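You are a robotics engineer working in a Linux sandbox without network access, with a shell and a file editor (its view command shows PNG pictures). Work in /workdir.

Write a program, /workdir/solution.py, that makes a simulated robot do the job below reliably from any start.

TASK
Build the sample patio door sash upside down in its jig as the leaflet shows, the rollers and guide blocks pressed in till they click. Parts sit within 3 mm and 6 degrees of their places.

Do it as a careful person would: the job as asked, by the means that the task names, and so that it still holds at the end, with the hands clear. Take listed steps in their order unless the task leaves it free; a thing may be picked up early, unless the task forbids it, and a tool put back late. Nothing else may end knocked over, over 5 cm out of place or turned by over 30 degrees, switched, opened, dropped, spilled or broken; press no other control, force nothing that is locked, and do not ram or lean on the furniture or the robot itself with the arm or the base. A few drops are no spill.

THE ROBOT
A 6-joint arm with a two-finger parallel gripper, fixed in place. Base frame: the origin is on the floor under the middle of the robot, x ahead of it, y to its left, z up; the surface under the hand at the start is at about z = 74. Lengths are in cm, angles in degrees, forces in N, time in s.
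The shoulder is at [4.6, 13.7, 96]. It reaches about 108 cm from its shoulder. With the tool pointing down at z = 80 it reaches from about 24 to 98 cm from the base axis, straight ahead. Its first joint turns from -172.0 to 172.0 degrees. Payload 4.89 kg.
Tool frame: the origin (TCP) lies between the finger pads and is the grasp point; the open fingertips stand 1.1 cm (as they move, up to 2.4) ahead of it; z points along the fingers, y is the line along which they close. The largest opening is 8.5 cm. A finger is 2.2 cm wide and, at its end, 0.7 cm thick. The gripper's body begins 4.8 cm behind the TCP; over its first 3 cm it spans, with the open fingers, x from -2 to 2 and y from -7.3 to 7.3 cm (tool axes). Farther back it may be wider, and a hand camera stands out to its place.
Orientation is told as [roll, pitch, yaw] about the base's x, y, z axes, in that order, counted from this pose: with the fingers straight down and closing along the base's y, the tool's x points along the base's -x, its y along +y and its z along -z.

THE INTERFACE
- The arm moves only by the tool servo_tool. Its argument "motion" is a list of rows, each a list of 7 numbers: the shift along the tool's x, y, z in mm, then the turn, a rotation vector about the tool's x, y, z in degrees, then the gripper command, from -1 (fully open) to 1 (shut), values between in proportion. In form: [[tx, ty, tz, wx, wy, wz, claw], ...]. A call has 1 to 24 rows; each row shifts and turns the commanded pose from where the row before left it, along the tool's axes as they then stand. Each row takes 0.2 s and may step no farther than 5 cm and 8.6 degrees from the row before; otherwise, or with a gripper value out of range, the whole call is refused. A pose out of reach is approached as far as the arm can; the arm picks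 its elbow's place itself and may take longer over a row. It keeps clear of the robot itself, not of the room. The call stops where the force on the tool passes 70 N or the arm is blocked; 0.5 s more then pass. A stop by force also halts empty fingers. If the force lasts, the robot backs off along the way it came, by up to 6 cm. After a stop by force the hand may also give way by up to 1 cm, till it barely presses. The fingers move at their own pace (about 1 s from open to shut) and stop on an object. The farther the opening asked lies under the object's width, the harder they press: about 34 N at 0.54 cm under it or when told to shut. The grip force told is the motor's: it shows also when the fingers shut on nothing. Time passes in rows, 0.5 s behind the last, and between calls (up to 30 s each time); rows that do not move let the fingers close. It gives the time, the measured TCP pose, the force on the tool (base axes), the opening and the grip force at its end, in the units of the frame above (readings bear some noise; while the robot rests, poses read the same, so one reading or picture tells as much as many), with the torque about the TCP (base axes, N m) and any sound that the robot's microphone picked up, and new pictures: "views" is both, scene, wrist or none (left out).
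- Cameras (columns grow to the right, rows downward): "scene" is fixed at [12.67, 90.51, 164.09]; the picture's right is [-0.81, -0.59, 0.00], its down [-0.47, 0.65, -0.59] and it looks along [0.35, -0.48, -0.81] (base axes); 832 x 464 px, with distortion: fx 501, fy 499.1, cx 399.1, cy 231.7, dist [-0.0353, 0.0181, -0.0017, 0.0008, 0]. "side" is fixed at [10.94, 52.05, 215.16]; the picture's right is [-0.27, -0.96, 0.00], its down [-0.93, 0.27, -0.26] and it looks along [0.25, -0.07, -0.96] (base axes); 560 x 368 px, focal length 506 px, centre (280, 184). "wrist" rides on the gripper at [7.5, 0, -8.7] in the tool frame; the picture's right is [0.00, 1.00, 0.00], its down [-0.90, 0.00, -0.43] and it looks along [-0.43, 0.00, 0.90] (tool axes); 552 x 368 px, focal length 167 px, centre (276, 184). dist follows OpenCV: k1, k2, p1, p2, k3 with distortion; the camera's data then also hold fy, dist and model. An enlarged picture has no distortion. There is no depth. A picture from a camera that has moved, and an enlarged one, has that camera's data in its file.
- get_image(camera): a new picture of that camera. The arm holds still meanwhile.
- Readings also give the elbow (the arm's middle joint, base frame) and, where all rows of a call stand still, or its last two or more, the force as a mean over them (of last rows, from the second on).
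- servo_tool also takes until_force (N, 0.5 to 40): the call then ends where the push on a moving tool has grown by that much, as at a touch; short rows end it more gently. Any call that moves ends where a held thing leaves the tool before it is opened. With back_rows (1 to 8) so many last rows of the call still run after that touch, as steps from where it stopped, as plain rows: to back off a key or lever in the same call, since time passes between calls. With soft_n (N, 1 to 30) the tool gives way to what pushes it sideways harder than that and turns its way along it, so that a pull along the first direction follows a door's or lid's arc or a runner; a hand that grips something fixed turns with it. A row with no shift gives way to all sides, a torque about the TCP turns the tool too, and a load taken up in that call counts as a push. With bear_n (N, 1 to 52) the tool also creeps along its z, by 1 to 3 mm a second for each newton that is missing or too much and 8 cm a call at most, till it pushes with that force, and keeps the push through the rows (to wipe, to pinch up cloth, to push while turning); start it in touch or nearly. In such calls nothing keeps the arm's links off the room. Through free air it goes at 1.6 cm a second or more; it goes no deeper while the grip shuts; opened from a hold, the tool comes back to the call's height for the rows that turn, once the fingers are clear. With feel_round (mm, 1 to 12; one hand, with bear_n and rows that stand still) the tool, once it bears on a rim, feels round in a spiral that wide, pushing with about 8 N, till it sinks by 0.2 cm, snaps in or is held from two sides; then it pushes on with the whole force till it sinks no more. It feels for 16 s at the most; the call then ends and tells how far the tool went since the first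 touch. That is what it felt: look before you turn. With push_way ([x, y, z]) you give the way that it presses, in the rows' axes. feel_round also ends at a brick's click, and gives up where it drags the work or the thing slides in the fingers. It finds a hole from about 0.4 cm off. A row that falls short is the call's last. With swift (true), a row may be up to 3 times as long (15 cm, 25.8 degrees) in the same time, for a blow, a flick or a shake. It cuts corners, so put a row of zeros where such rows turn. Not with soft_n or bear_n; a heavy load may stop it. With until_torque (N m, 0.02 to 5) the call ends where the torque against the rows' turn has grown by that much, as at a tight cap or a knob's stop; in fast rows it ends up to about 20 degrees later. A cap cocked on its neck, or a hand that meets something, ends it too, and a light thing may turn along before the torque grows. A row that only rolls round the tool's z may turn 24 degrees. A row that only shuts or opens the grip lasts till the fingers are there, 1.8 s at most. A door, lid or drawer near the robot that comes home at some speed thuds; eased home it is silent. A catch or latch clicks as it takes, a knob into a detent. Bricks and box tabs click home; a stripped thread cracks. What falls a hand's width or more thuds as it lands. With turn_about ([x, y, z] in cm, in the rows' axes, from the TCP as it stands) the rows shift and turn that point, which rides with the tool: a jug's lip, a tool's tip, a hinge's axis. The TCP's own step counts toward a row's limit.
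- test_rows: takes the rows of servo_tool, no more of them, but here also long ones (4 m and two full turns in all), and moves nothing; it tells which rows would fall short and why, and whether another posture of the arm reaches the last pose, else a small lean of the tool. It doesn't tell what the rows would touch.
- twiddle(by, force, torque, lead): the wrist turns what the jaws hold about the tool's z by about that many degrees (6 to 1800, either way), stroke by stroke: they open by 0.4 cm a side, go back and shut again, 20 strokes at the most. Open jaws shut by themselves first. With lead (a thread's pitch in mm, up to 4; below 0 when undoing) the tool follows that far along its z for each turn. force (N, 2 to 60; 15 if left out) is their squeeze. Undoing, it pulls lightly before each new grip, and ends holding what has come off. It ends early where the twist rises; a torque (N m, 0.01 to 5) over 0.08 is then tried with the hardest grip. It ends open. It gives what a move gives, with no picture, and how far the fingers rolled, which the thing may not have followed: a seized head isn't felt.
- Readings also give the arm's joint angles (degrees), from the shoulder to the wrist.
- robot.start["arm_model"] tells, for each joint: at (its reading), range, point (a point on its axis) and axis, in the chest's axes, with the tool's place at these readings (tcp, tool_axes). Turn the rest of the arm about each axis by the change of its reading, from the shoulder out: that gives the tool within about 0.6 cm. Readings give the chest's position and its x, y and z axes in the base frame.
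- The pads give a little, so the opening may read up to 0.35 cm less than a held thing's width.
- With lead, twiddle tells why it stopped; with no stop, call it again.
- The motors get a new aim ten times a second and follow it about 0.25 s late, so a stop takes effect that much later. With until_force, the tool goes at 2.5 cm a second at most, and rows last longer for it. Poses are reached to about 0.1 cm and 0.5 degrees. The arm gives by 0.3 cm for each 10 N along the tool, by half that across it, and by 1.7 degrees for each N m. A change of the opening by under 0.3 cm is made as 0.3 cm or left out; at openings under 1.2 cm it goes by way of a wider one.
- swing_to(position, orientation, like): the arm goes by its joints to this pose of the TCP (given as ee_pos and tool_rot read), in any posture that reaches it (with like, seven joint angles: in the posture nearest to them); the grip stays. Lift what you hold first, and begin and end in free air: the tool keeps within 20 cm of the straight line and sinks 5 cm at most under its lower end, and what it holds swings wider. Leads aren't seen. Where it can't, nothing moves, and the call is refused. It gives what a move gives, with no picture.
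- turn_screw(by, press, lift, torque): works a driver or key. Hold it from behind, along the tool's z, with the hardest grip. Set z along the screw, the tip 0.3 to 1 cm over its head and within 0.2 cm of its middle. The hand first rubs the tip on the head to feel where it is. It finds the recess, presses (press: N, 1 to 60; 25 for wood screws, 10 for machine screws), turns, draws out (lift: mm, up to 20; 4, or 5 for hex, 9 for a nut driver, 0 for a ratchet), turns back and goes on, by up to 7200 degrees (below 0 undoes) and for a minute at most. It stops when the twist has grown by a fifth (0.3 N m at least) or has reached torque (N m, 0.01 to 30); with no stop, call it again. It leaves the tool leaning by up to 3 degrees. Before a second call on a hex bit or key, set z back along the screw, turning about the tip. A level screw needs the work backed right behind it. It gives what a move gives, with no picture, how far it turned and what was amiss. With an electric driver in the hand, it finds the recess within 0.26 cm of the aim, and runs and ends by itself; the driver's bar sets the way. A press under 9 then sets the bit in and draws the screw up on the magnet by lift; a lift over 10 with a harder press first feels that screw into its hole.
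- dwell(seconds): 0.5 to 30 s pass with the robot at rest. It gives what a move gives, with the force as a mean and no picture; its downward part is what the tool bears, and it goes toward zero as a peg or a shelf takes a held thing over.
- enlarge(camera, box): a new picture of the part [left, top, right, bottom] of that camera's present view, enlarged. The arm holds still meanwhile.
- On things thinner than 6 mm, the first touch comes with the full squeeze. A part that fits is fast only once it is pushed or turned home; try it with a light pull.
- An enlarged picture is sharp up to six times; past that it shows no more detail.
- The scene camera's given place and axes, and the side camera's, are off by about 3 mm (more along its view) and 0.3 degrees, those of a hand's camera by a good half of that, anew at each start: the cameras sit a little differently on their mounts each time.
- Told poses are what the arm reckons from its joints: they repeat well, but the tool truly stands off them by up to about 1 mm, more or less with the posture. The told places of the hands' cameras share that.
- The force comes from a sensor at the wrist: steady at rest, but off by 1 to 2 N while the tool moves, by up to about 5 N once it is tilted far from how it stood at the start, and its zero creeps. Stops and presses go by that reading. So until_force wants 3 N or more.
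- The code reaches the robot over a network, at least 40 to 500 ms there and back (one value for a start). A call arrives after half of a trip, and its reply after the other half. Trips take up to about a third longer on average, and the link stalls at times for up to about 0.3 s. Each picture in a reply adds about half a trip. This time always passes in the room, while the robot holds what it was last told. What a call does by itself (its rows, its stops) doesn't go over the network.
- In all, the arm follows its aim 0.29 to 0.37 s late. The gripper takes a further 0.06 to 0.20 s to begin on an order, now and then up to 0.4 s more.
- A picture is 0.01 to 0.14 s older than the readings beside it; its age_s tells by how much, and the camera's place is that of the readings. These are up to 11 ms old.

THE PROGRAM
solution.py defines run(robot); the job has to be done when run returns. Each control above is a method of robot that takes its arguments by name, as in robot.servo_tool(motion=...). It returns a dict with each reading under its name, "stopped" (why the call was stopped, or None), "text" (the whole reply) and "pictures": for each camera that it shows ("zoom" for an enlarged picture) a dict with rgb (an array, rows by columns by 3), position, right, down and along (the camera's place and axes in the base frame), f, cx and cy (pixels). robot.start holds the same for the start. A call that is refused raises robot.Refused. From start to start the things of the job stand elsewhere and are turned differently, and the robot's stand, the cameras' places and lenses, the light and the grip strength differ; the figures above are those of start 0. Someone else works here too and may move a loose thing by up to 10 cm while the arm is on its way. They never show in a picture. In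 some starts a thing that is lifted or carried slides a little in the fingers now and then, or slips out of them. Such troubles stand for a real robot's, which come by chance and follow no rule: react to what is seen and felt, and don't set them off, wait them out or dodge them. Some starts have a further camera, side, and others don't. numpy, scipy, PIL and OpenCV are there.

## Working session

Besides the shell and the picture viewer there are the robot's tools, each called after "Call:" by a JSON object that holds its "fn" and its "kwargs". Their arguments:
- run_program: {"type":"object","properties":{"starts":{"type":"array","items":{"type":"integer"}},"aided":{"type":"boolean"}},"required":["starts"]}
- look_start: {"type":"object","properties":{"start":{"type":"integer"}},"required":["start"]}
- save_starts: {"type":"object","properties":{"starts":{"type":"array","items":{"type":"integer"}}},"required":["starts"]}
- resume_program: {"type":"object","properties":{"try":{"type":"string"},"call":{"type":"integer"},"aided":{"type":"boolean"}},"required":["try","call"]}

Start 0 reads:
time: 0.0
ee_pos: [58.96, 18.88, 106.2]
tool_rot: [-0.2, -0.1, 0.3]
ft_force: [0.0, 0.0, 0.0]
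torque: [0.0, 0.0, 0.0]
gripper_width: 8.52
gripper_force: 0.1
joint angles: [5.9, 8.3, 0.0, 93.0, 101.4, 90.2, 5.6]
elbow: [11.99, 1.29, 138.12]
chest position: [-0.01, 0.01, 96.0]
chest axes: [[1.0, 0.0, 0.0], [0.0, 1.0, 0.0], [0.0, 0.0, 1.0]]
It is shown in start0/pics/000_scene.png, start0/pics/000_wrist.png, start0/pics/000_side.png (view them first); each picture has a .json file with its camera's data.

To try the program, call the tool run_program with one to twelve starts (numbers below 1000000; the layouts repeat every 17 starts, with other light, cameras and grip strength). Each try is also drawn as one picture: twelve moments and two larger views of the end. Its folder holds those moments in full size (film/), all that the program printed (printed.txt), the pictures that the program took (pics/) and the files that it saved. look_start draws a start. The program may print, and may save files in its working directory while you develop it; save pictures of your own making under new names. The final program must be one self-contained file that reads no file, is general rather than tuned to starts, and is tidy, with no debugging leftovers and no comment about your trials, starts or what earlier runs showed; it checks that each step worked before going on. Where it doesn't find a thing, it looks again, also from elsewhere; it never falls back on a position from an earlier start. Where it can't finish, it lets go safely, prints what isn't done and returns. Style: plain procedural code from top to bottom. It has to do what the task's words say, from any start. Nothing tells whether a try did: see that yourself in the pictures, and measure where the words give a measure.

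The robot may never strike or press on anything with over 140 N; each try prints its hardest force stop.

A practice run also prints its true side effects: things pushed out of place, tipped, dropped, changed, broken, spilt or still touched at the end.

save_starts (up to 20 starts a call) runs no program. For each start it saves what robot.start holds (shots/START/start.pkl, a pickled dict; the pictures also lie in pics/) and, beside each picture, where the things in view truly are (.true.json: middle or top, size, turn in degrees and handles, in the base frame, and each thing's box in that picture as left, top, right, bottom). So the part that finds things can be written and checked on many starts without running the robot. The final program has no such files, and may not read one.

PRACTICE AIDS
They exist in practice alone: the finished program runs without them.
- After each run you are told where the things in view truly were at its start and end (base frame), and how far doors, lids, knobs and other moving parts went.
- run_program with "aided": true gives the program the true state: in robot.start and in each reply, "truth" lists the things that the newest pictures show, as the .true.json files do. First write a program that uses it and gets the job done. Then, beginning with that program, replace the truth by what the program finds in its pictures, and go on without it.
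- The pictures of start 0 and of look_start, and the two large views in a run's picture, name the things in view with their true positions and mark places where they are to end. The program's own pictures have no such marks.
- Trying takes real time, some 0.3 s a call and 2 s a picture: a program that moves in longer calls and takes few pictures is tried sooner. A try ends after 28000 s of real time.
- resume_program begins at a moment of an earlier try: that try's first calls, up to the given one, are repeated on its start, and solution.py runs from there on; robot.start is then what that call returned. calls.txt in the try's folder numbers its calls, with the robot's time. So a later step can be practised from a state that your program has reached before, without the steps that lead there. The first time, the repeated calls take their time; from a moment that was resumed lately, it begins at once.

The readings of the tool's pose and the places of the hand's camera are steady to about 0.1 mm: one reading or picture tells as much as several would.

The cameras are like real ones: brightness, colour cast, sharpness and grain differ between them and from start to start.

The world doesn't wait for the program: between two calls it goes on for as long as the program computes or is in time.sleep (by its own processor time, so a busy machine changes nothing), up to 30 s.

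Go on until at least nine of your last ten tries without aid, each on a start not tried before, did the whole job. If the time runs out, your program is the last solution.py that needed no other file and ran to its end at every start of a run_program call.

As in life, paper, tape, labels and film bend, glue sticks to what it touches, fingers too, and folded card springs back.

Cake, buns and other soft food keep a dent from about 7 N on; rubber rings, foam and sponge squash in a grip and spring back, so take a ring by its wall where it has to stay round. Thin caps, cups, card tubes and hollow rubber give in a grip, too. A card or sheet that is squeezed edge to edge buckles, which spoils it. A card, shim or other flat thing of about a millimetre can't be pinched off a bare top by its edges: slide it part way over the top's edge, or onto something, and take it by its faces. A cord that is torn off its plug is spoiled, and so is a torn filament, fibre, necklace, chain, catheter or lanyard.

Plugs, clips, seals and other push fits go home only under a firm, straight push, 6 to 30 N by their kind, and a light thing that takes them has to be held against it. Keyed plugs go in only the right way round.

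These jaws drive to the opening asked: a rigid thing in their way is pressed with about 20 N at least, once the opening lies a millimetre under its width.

```bash
cd /workdir; ls -laR . | head -60; cat start0/pics/*.json | head -150; nproc; free -g; python3 -c "import cv2, numpy, scipy; print(cv2.__version__, numpy.__version__, scipy.__version__)"
```

```text
.:
total 16
drwxr-xr-x  4 agent agent 4096 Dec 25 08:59 .
drwxr-xr-x 22 root  root  4096 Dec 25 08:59 ..
drwxr-xr-x  2 agent agent 4096 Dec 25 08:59 pics
drwxr-xr-x  3 agent agent 4096 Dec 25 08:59 start0

./pics:
total 8
drwxr-xr-x 2 agent agent 4096 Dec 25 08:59 .
drwxr-xr-x 4 agent agent 4096 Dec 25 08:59 ..

./start0:
total 12
drwxr-xr-x 3 agent agent 4096 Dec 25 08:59 .
drwxr-xr-x 4 agent agent 4096 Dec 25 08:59 ..
drwxr-xr-x 2 agent agent 4096 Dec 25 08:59 pics

./start0/pics:
total 1220
drwxr-xr-x 2 agent agent   4096 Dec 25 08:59 .
drwxr-xr-x 3 agent agent   4096 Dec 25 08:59 ..
-rw-r--r-- 1 agent agent    272 Jan  1  1970 000_scene.json
-rw-r--r-- 1 agent agent 578657 Jan  1  1970 000_scene.png
-rw-r--r-- 1 agent agent    196 Jan  1  1970 000_side.json
-rw-r--r-- 1 agent agent 343714 Jan  1  1970 000_side.png
-rw-r--r-- 1 agent agent    193 Jan  1  1970 000_wrist.json
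-rw-r--r-- 1 agent agent 299956 Jan  1  1970 000_wrist.png
{"position": [12.67, 90.51, 164.09], "right": [-0.8091, -0.5877, 0.0], "down": [-0.4742, 0.6529, -0.5906], "along": [0.347, -0.4778, -0.807], "f": 501.0, "cx": 399.1, "cy": 231.7, "fy": 499.1, "dist": [-0.0353, 0.0181, -0.0017, 0.0008, 0], "model": "radial", "age_s": 0.1}{"position": [10.94, 52.05, 215.16], "right": [-0.2748, -0.9615, 0.0], "down": [-0.9273, 0.265, -0.2645], "along": [0.2543, -0.0727, -0.9644], "f": 505.5, "cx": 280.0, "cy": 184.0, "age_s": 0.088}{"position": [51.49, 18.9, 114.93], "right": [-0.0058, 1.0, -0.0014], "down": [0.9017, 0.0059, 0.4324], "along": [0.4323, 0.0012, -0.9017], "f": 167.3, "cx": 276.0, "cy": 184.0, "age_s": 0.048}2
               total        used        free      shared  buff/cache   available
Mem:               3           0           3           0           0           3
Swap:              0           0           0
4.12.0 2.3.5 1.16.1
```

View /workdir/start0/pics/000_scene.png

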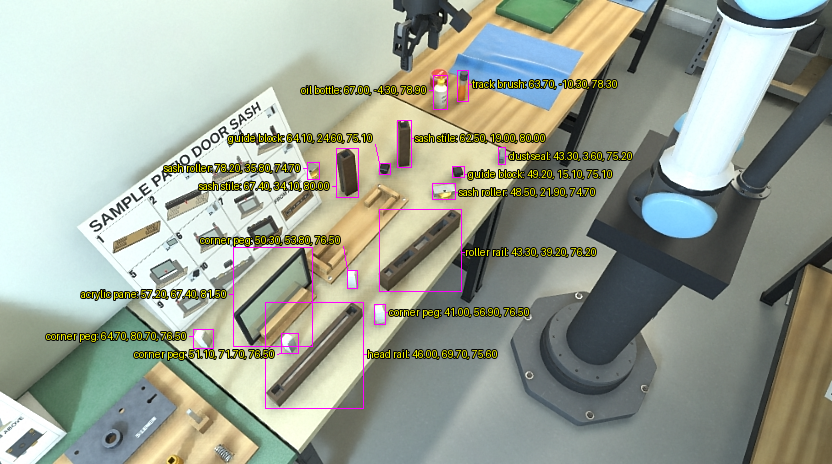

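View /workdir/start0/pics/000_wrist.png

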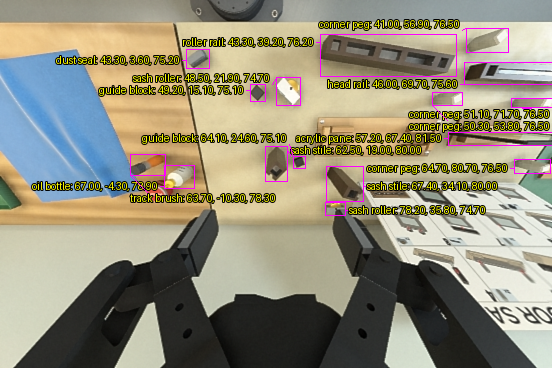

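View /workdir/start0/pics/000_side.png

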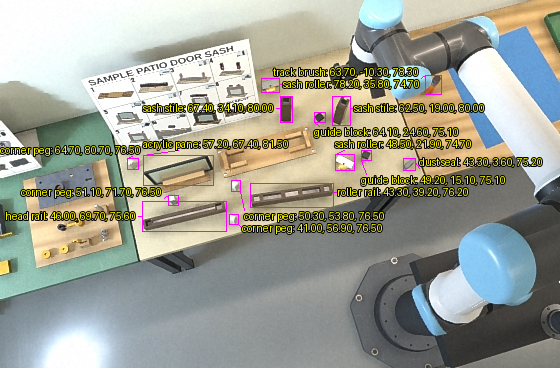

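Call:
{"fn": "save_starts", "kwargs": {"starts": [0,1,2,3,4,5,6,7,8,9,10,11,12,13,14,15,16]}}

```text
shots/0: start.pkl, pics/000_scene.true.json, pics/000_wrist.true.json, pics/000_side.true.json
shots/1: start.pkl, pics/000_scene.true.json, pics/000_wrist.true.json, pics/000_side.true.json
shots/2: start.pkl, pics/000_scene.true.json, pics/000_wrist.true.json, pics/000_side.true.json
shots/3: start.pkl, pics/000_scene.true.json, pics/000_wrist.true.json, pics/000_side.true.json
shots/4: start.pkl, pics/000_scene.true.json, pics/000_wrist.true.json, pics/000_side.true.json
shots/5: start.pkl, pics/000_scene.true.json, pics/000_wrist.true.json, pics/000_side.true.json
shots/6: start.pkl, pics/000_scene.true.json, pics/000_wrist.true.json, pics/000_side.true.json
shots/7: start.pkl, pics/000_scene.true.json, pics/000_wrist.true.json, pics/000_side.true.json
shots/8: start.pkl, pics/000_scene.true.json, pics/000_wrist.true.json, pics/000_side.true.json
shots/9: start.pkl, pics/000_scene.true.json, pics/000_wrist.true.json, pics/000_side.true.json
shots/10: start.pkl, pics/000_scene.true.json, pics/000_wrist.true.json, pics/000_side.true.json
shots/11: start.pkl, pics/000_scene.true.json, pics/000_wrist.true.json, pics/000_side.true.json
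shots/12: start.pkl, pics/000_scene.true.json, pics/000_wrist.true.json, pics/000_side.true.json
shots/13: start.pkl, pics/000_scene.true.json, pics/000_wrist.true.json, pics/000_side.true.json
shots/14: start.pkl, pics/000_scene.true.json, pics/000_wrist.true.json, pics/000_side.true.json
shots/15: start.pkl, pics/000_scene.true.json, pics/000_wrist.true.json, pics/000_side.true.json
shots/16: start.pkl, pics/000_scene.true.json, pics/000_wrist.true.json, pics/000_side.true.json
```

```bash
cd /workdir; cat > solution.py <<'EOF'
import numpy as np, cv2, pickle
def run(robot):
    print(robot.start.keys())
    print(robot.start['text'])
    print(robot.start['arm_model'])
    for k,v in robot.start.items():
        if k not in('pictures','text','arm_model'): print(k,v)
    for box in ([70,80,330,330],[80,170,210,300],[160,120,290,250],[200,100,330,230],[140,220,270,350],[300,170,430,300],[370,195,480,305],[250,290,380,420],[220,235,340,355],[410,140,520,220],[290,110,420,210]):
        r=robot.enlarge(camera='scene',box=box)
        print(r['text'], r['pictures']['zoom']['rgb'].shape)
    for box in ([80,35,170,150],[140,35,260,150]):
        r=robot.enlarge(camera='side',box=box)
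EOF
```

```text
(no output)
```

Call:
{"fn": "run_program", "kwargs": {"starts": [0], "aided": true}}

```text
start 0: the program ran to its end; ended at 6 s after 13 calls; force stops 0; side effects: none; picture: runs/002_start0/film.png
truly, at the start (base frame, cm): head rail middle [46.0, 69.7, 75.6], turned -92.0 degrees; corner peg middle [51.1, 71.7, 76.5], turned 2.0 degrees; corner peg middle [50.3, 53.8, 76.5], turned 32.0 degrees; corner peg middle [41.0, 56.9, 76.5], turned -129.0 degrees; corner peg middle [64.7, 80.7, 76.5], turned 114.0 degrees; sash stile middle [62.5, 19.0, 80.0], turned -43.0 degrees; sash stile middle [67.4, 34.1, 80.0], turned 73.0 degrees; acrylic pane middle [57.2, 67.4, 81.5], turned -90.0 degrees; roller rail middle [43.3, 39.2, 76.2], turned -97.0 degrees; dust seal middle [43.3, 3.6, 75.2], turned -63.0 degrees; sash roller middle [48.5, 21.9, 74.7], turned -135.0 degrees; guide block middle [64.1, 24.6, 75.1], turned 112.0 degrees; sash roller middle [78.2, 35.8, 74.7], turned -90.0 degrees; guide block middle [49.2, 15.1, 75.1], turned 136.0 degrees; oil bottle middle [67.0, -4.3, 78.9], turned -90.0 degrees; track brush middle [63.7, -10.3, 78.3], turned -90.0 degrees
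truly, at the end (base frame, cm): head rail middle [46.0, 69.7, 75.6], turned -92.0 degrees; corner peg middle [51.1, 71.7, 76.5], turned 2.0 degrees; corner peg middle [50.3, 53.8, 76.5], turned 32.0 degrees; corner peg middle [41.0, 56.9, 76.5], turned -129.0 degrees; corner peg middle [64.7, 80.7, 76.5], turned 114.0 degrees; sash stile middle [62.5, 19.0, 80.0], turned -43.0 degrees; sash stile middle [67.4, 34.1, 80.0], turned 73.0 degrees; acrylic pane middle [57.2, 67.4, 81.5], turned -90.0 degrees; roller rail middle [43.3, 39.2, 76.2], turned -97.0 degrees; dust seal middle [43.3, 3.6, 75.2], turned -63.0 degrees; sash roller middle [48.5, 21.9, 74.7], turned -135.0 degrees; guide block middle [64.1, 24.6, 75.1], turned 112.0 degrees; sash roller middle [78.2, 35.8, 74.7], turned -90.0 degrees; guide block middle [49.2, 15.1, 75.1], turned 136.0 degrees; oil bottle middle [67.0, -4.3, 78.9], turned -90.0 degrees; track brush middle [63.7, -10.3, 78.3], turned -90.0 degrees
 'centre': [50.3, 53.8, 76.5], 'size': [1.6, 1.6, 5.0], 'yaw': 32.0, 'tilt': 0, 'foot_top_z': [74.0, 79.0]}, {'name': 'corner peg', 'centre': [41.0, 56.9, 76.5], 'size': [1.6, 1.6, 5.0], 'yaw': -129.0, 'tilt': 0, 'foot_top_z': [74.0, 79.0]}, {'name': 'corner peg', 'centre': [64.7, 80.7, 76.5], 'size': [1.6, 1.6, 5.0], 'yaw': 114.0, 'tilt': 0, 'foot_top_z': [74.0, 79.0]}, {'name': 'sash stile', 'centre': [62.5, 19.0, 80.0], 'size': [3.2, 2.6, 12.0], 'yaw': -43.0, 'tilt': 0, 'foot_top_z': [74.0, 86.0]}, {'name': 'sash stile', 'centre': [67.4, 34.1, 80.0], 'size': [3.2, 2.6, 12.0], 'yaw': 73.0, 'tilt': 0, 'foot_top_z': [74.0, 86.0]}, {'name': 'acrylic pane', 'centre': [57.2, 67.4, 81.5], 'size': [17.4, 0.6, 13.4], 'yaw': -90.0, 'tilt': 2, 'foot_top_z': [74.8, 88.2]}, {'name': 'roller rail', 'centre':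 [43.3, 39.2, 76.2], 'size': [23.0, 2.6, 4.4], 'yaw': -97.0, 'tilt': 0, 'foot_top_z': [74.0, 78.4]}, {'name': 'dust seal', 'centre': [43.3, 3.6, 75.2], 'size': [3.6, 1.4, 2.4], 'yaw': -63.0, 'tilt': 0, 'foot_top_z': [74.0, 76.4]}, {'name': 'sash roller', 'centre': [48.5, 21.9, 74.7], 'size': [5.0, 1.4, 3.7], 'yaw': -135.0, 'tilt': 90, 'foot_top_z': [74.0, 75.4]}, {'name': 'guide block', 'centre': [64.1, 24.6, 75.1], 'size': [2.2, 2.2, 2.2], 'yaw': 112.0, 'tilt': 0, 'foot_top_z': [74.0, 76.2]}, {'name': 'sash roller', 'centre': [78.2, 35.8, 74.7], 'size': [5.0, 1.4, 3.7], 'yaw': -90.0, 'tilt': 90, 'foot_top_z': [74.0, 75.4]}, {'name': 'guide block', 'centre': [49.2, 15.1, 75.1], 'size': [2.2, 2.2, 2.2], 'yaw': 136.0, 'tilt': 0, 'foot_top_z': [74.0, 76.2]}, {'name': 'oil bottle', 'centre': [67.0, -4.3, 78.9], 'size': [3.4, 3.4, 9.8], 'yaw': -90.0, 'tilt': 0, 'foot_top_z': [74.0, 83.8]}, {'name': 'track brush', 'centre': [63.7, -10.3, 78.3], 'size': [2.2, 2.2, 8.6], 'yaw': -90.0, 'tilt': 0, 'foot_top_z': [74.0, 82.6]}]
1.81 times; it has an f, cx and cy of its own (461, 832, 3)
3.48 times; it has an f, cx and cy of its own (461, 832, 3)
3.50 times; it has an f, cx and cy of its own (461, 832, 3)
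3.51 times; it has an f, cx and cy of its own (461, 832, 3)
3.49 times; it has an f, cx and cy of its own (461, 832, 3)
3.52 times; it has an f, cx and cy of its own (461, 832, 3)
4.17 times; it has an f, cx and cy of its own (461, 832, 3)
3.48 times; it has an f, cx and cy of its own (461, 832, 3)
3.79 times; it has an f, cx and cy of its own (461, 832, 3)
5.73 times; it has an f, cx and cy of its own (461, 832, 3)
4.58 times; it has an f, cx and cy of its own (461, 832, 3)
```

```bash
cd /workdir; ls -R runs | head -80; head -c 5000 runs/002_start0/printed.txt; cat shots/0/pics/000_scene.true.json; cat runs/002_start0/calls.txt
```

```text
runs:
002_start0

runs/002_start0:
calls.txt
film
film.png
pics
printed.txt
solution.py

runs/002_start0/film:
00_0s.png
01_0s.png
02_0s.png
03_5s.png
04_5s.png
05_5s.png
06_5s.png
07_5s.png
08_5s.png
09_6s.png
10_6s.png
11_6s.png

runs/002_start0/pics:
000_scene.json
000_scene.png
000_side.json
000_side.png
000_wrist.json
000_wrist.png
001_zoom.json
001_zoom.png
002_zoom.json
002_zoom.png
003_zoom.json
003_zoom.png
004_zoom.json
004_zoom.png
005_zoom.json
005_zoom.png
006_zoom.json
006_zoom.png
007_zoom.json
007_zoom.png
008_zoom.json
008_zoom.png
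009_zoom.json
009_zoom.png
010_zoom.json
010_zoom.png
011_zoom.json
011_zoom.png
012_zoom.json
012_zoom.png
014_zoom.json
014_zoom.png
dict_keys(['stopped', 'text', 'time', 'ee_pos', 'tool_rot', 'ft_force', 'torque', 'gripper_width', 'gripper_force', 'joint angles', 'elbow', 'chest position', 'chest axes', 'truth', 'pictures', 'arm_model'])
time: 0.0
ee_pos: [58.96, 18.88, 106.2]
tool_rot: [-0.2, -0.1, 0.3]
ft_force: [0.0, 0.0, 0.0]
torque: [0.0, 0.0, 0.0]
gripper_width: 8.52
gripper_force: 0.1
joint angles: [5.9, 8.3, 0.0, 93.0, 101.4, 90.2, 5.6]
elbow: [11.99, 1.29, 138.12]
chest position: [-0.01, 0.01, 96.0]
chest axes: [[1.0, 0.0, 0.0], [0.0, 1.0, 0.0], [0.0, 0.0, 1.0]]
{'at': [5.92, 8.27, 0.0, 93.03, 101.42, 90.17, 5.59], 'range': [[-170.0, 170.0], [-95.0, 112.0], [0.0, 0.0], [2.0, 164.0], [-66.0, 273.0], [-170.0, 170.0], [-175.0, 175.0]], 'point': [[6.0, 0.0, 0.0], [4.58, 13.73, 0.0], [4.58, 13.73, 0.0], [12.01, 1.33, 42.06], [50.24, 5.29, 34.38], [48.93, 17.92, 34.38], [58.91, 18.92, 24.4]], 'axis': [[0.0, 0.0, 1.0], [-0.1031, 0.9947, 0.0], [0.0, 0.0, 0.0], [-0.1031, 0.9947, 0.0], [0.1031, -0.9947, 0.0], [-0.9947, -0.1031, -0.0021], [0.0024, -0.0027, -1.0]], 'slides': [False, False, False, False, False, False, False], 'tcp': [58.94, 18.89, 10.19], 'tool_axes': [[-1.0, -0.0056, -0.0024], [-0.0056, 1.0, -0.0027], [0.0024, -0.0027, -1.0]]}
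stopped None
time 0.0
ee_pos [58.96, 18.88, 106.2]
tool_rot [-0.2, -0.1, 0.3]
ft_force [0.0, 0.0, 0.0]
torque [0.0, 0.0, 0.0]
gripper_width 8.52
gripper_force 0.1
joint angles [5.9, 8.3, 0.0, 93.0, 101.4, 90.2, 5.6]
elbow [11.99, 1.29, 138.12]
chest position [-0.01, 0.01, 96.0]
chest axes [[1.0, 0.0, 0.0], [0.0, 1.0, 0.0], [0.0, 0.0, 1.0]]
truth [{'name': 'head rail', 'centre': [46.0, 69.7, 75.6], 'size': [23.0, 2.6, 3.2], 'yaw': -92.0, 'tilt': 0, 'foot_top_z': [74.0, 77.2]}, {'name': 'corner peg', 'centre': [51.1, 71.7, 76.5], 'size': [1.6, 1.6, 5.0], 'yaw': 2.0, 'tilt': 0, 'foot_top_z': [74.0, 79.0]}, {'name': 'corner peg', 'centre': [50.3, 53.8, 76.5], 'size': [1.6, 1.6, 5.0], 'yaw': 32.0, 'tilt': 0, 'foot_top_z': [74.0, 79.0]}, {'name': 'corner peg', 'centre': [41.0, 56.9, 76.5], 'size': [1.6, 1.6, 5.0], 'yaw': -129.0, 'tilt': 0, 'foot_top_z': [74.0, 79.0]}, {'name': 'corner peg', 'centre': [64.7, 80.7, 76.5], 'size': [1.6, 1.6, 5.0], 'yaw': 114.0, 'tilt': 0, 'foot_top_z': [74.0, 79.0]}, {'name': 'sash stile', 'centre': [62.5, 19.0, 80.0], 'size': [3.2, 2.6, 12.0], 'yaw': -43.0, 'tilt': 0, 'foot_top_z': [74.0, 86.0]}, {'name': 'sash stile', 'centre': [67.4, 34.1, 80.0], 'size': [3.2, 2.6, 12.0], 'yaw': 73.0, 'tilt': 0, 'foot_top_z': [74.0, 86.0]}, {'name': 'acrylic pane', 'centre': [57.2, 67.4, 81.5], 'size': [17.4, 0.6, 13.4], 'yaw': -90.0, 'tilt': 2, 'foot_top_z': [74.8, 88.2]}, {'name': 'roller rail', 'centre': [43.3, 39.2, 76.2], 'size': [23.0, 2.6, 4.4], 'yaw': -97.0, 'tilt': 0, 'foot_top_z': [74.0, 78.4]}, {'name': 'dust seal', 'centre': [43.3, 3.6, 75.2], 'size': [3.6, 1.4, 2.4], 'yaw': -63.0, 'tilt': 0, 'foot_top_z': [74.0, 76.4]}, {'name': 'sash roller', 'centre': [48.5, 21.9, 74.7], 'size': [5.0, 1.4, 3.7], 'yaw': -135.0, 'tilt': 90, 'foot_top_z': [74.0, 75.4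]}, {'name': 'guide block', 'centre': [64.1, 24.6, 75.1], 'size': [2.2, 2.2, 2.2], 'yaw': 112.0, 'tilt': 0, 'foot_top_z': [74.0, 76.2]}, {'name': 'sash roller', 'centre': [78.2, 35.8, 74.7], 'size': [5.0, 1.4, 3.7], 'yaw': -90.0, 'tilt': 90, 'foot_top_z': [74.0, 75.4]}, {'name': 'guide block', 'centre': [49.2, 15.1, 75.1], 'size': [2.2, 2.2, 2.2], 'yaw': 136.0, 'tilt': 0, 'foot_top_z': [74.0, 76.2]}, {'name': 'oil bottle', 'centre': [67.0, -4.3, 78.9], 'size': [3.4, 3.4, 9.8], 'yaw': -90.0, 'tilt': 0, 'foot_top_z': [74.0, 83.8]}, {'name': 'track brush', 'centre': [63.7, -10.3, 78.3], 'size': [2.2, 2.2, 8.6], 'yaw': -90.0, 'tilt': 0, 'foot_top_z': [74.0, 82.6]}]
1.81 times; it has an f, cx and cy of its own (461, 832, 3)
3.48 times; it has an f, cx and cy of its own (461, 832, 3)
3.50 times; it has an f, cx and cy of its own (461, 832, 3)
3.51 times; it has an f, cx and cy of its own (461, 832, 3)
3.49 times; it has an f, cx and cy of its own (461, 832, 3)
3.52 times; it has an f, cx and cy of its own (461, 832, 3)
4.17 times; it has an f, cx and cy of its own (461, 832, 3)
3.48 times; it has an f, cx and cy of its own (461, 832, 3)
3.79 times; it has an f, cx and cy of its own (461, 832, 3)
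5.73 times; it has an f, cx and cy of its own (461, 832, 3)
4.58 times; it has an f, cx and cy of its own (461, 832, 3)
{"time_s": 0.0, "things": [{"name": "head rail", "centre": [46.0, 69.7, 75.6], "size": [23.0, 2.6, 3.2], "yaw": -92.0, "tilt": 0, "foot_top_z": [74.0, 77.2], "box": [265, 302, 363, 408]}, {"name": "corner peg", "centre": [51.1, 71.7, 76.5], "size": [1.6, 1.6, 5.0], "yaw": 2.0, "tilt": 0, "foot_top_z": [74.0, 79.0], "box": [281, 333, 298, 353]}, {"name": "corner peg", "centre": [50.3, 53.8, 76.5], "size": [1.6, 1.6, 5.0], "yaw": 32.0, "tilt": 0, "foot_top_z": [74.0, 79.0], "box": [347, 270, 357, 288]}, {"name": "corner peg", "centre": [41.0, 56.9, 76.5], "size": [1.6, 1.6, 5.0], "yaw": -129.0, "tilt": 0, "foot_top_z": [74.0, 79.0], "box": [374, 304, 385, 324]}, {"name": "corner peg", "centre": [64.7, 80.7, 76.5], "size": [1.6, 1.6, 5.0], "yaw": 114.0, "tilt": 0, "foot_top_z": [74.0, 79.0], "box": [193, 329, 213, 348]}, {"name": "sash stile", "centre": [62.5, 19.0, 80.0], "size": [3.2, 2.6, 12.0], "yaw": -43.0, "tilt": 0, "foot_top_z": [74.0, 86.0], "box": [397, 120, 411, 167]}, {"name": "sash stile", "centre": [67.4, 34.1, 80.0], "size": [3.2, 2.6, 12.0], "yaw": 73.0, "tilt": 0, "foot_top_z": [74.0, 86.0], "box": [336, 148, 358, 197]}, {"name": "acrylic pane", "centre": [57.2, 67.4, 81.5], "size": [17.4, 0.6, 13.4], "yaw": -90.0, "tilt": 2, "foot_top_z": [74.8, 88.2], "box": [233, 247, 312, 346]}, {"name": "roller rail", "centre": [43.3, 39.2, 76.2], "size": [23.0, 2.6, 4.4], "yaw": -97.0, "tilt": 0, "foot_top_z": [74.0, 78.4], "box": [379, 209, 461, 291]}, {"name": "dust seal", "centre": [43.3, 3.6, 75.2], "size": [3.6, 1.4, 2.4], "yaw": -63.0, "tilt": 0, "foot_top_z": [74.0, 76.4], "box": [498, 147, 505, 164]}, {"name": "sash roller", "centre": [48.5,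 21.9, 74.7], "size": [5.0, 1.4, 3.7], "yaw": -135.0, "tilt": 90, "foot_top_z": [74.0, 75.4], "box": [432, 183, 455, 199]}, {"name": "guide block", "centre": [64.1, 24.6, 75.1], "size": [2.2, 2.2, 2.2], "yaw": 112.0, "tilt": 0, "foot_top_z": [74.0, 76.2], "box": [379, 163, 390, 174]}, {"name": "sash roller", "centre": [78.2, 35.8, 74.7], "size": [5.0, 1.4, 3.7], "yaw": -90.0, "tilt": 90, "foot_top_z": [74.0, 75.4], "box": [307, 162, 319, 179]}, {"name": "guide block", "centre": [49.2, 15.1, 75.1], "size": [2.2, 2.2, 2.2], "yaw": 136.0, "tilt": 0, "foot_top_z": [74.0, 76.2], "box": [452, 166, 464, 177]}, {"name": "oil bottle", "centre": [67.0, -4.3, 78.9], "size": [3.4, 3.4, 9.8], "yaw": -90.0, "tilt": 0, "foot_top_z": [74.0, 83.8], "box": [433, 75, 447, 109]}, {"name": "track brush", "centre": [63.7, -10.3, 78.3], "size": [2.2, 2.2, 8.6], "yaw": -90.0, "tilt": 0, "foot_top_z": [74.0, 82.6], "box": [457, 70, 468, 101]}]}1 0.2 s enlarge
2 0.6 s enlarge
3 1.1 s enlarge
4 1.6 s enlarge
5 2.0 s enlarge
6 2.5 s enlarge
7 3.0 s enlarge
8 3.4 s enlarge
9 3.9 s enlarge
10 4.4 s enlarge
11 4.8 s enlarge
12 5.3 s enlarge
13 5.8 s enlarge
```

View /workdir/runs/002_start0/film.png

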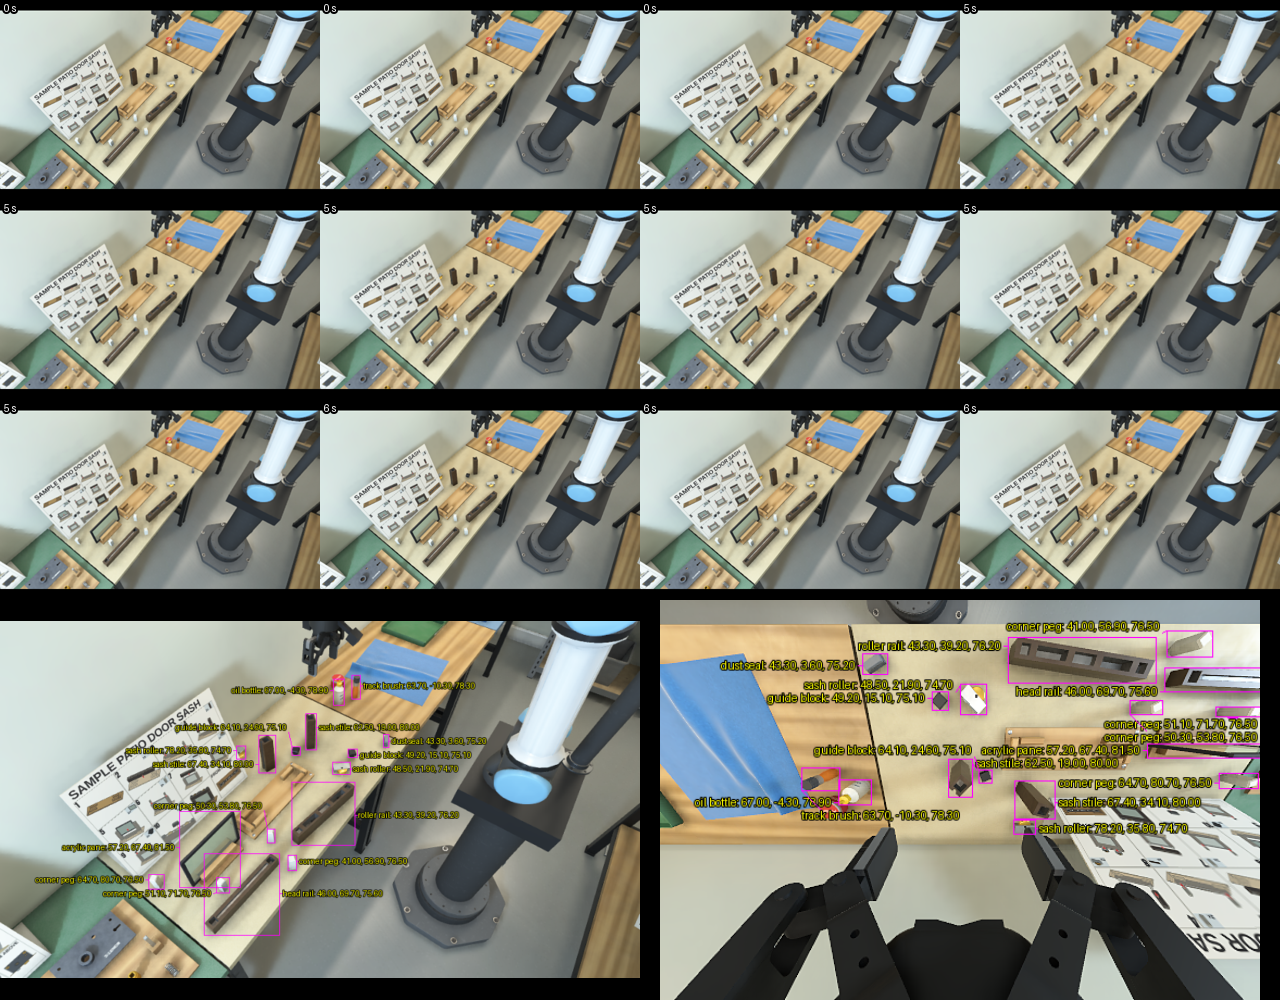

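View /workdir/runs/002_start0/pics/001_zoom.png

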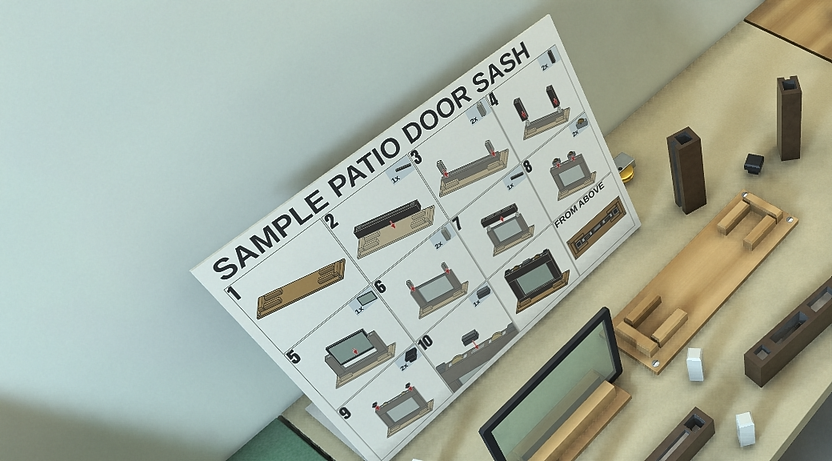

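View /workdir/runs/002_start0/pics/006_zoom.png

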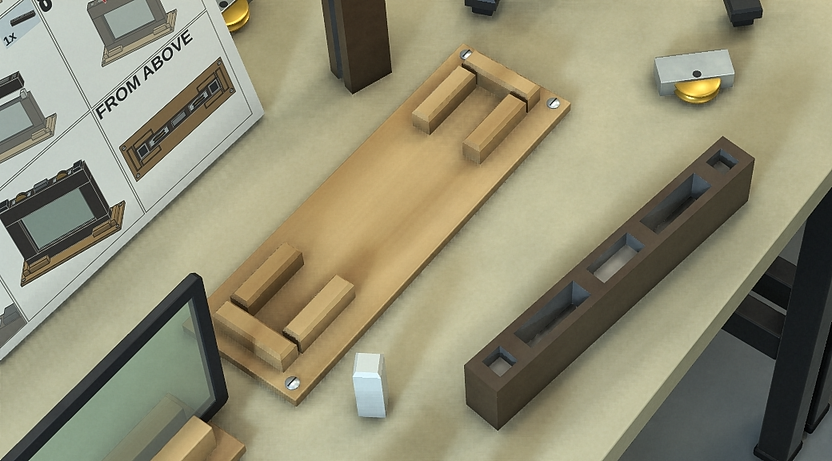

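```bash
cd /workdir; python3 -c "
import cv2,numpy as np
ims=[cv2.resize(cv2.imread(f'shots/{i}/pics/000_scene.png'),(555,309),interpolation=cv2.INTER_AREA) for i in range(17)]
ims.append(ims[0]*0)
cv2.imwrite('pics/m1.png',np.vstack([np.hstack(ims[i*3:i*3+3]) for i in range(3)]))
cv2.imwrite('pics/m2.png',np.vstack([np.hstack(ims[i*3:i*3+3]) for i in range(3,6)]))
"; ls shots/*/pics | head -30
```

```text
shots/0/pics:
000_scene.json
000_scene.png
000_scene.true.json
000_side.json
000_side.png
000_side.true.json
000_wrist.json
000_wrist.png
000_wrist.true.json

shots/1/pics:
000_scene.json
000_scene.png
000_scene.true.json
000_side.json
000_side.png
000_side.true.json
000_wrist.json
000_wrist.png
000_wrist.true.json

shots/10/pics:
000_scene.json
000_scene.png
000_scene.true.json
000_side.json
000_side.png
000_side.true.json
000_wrist.json
```

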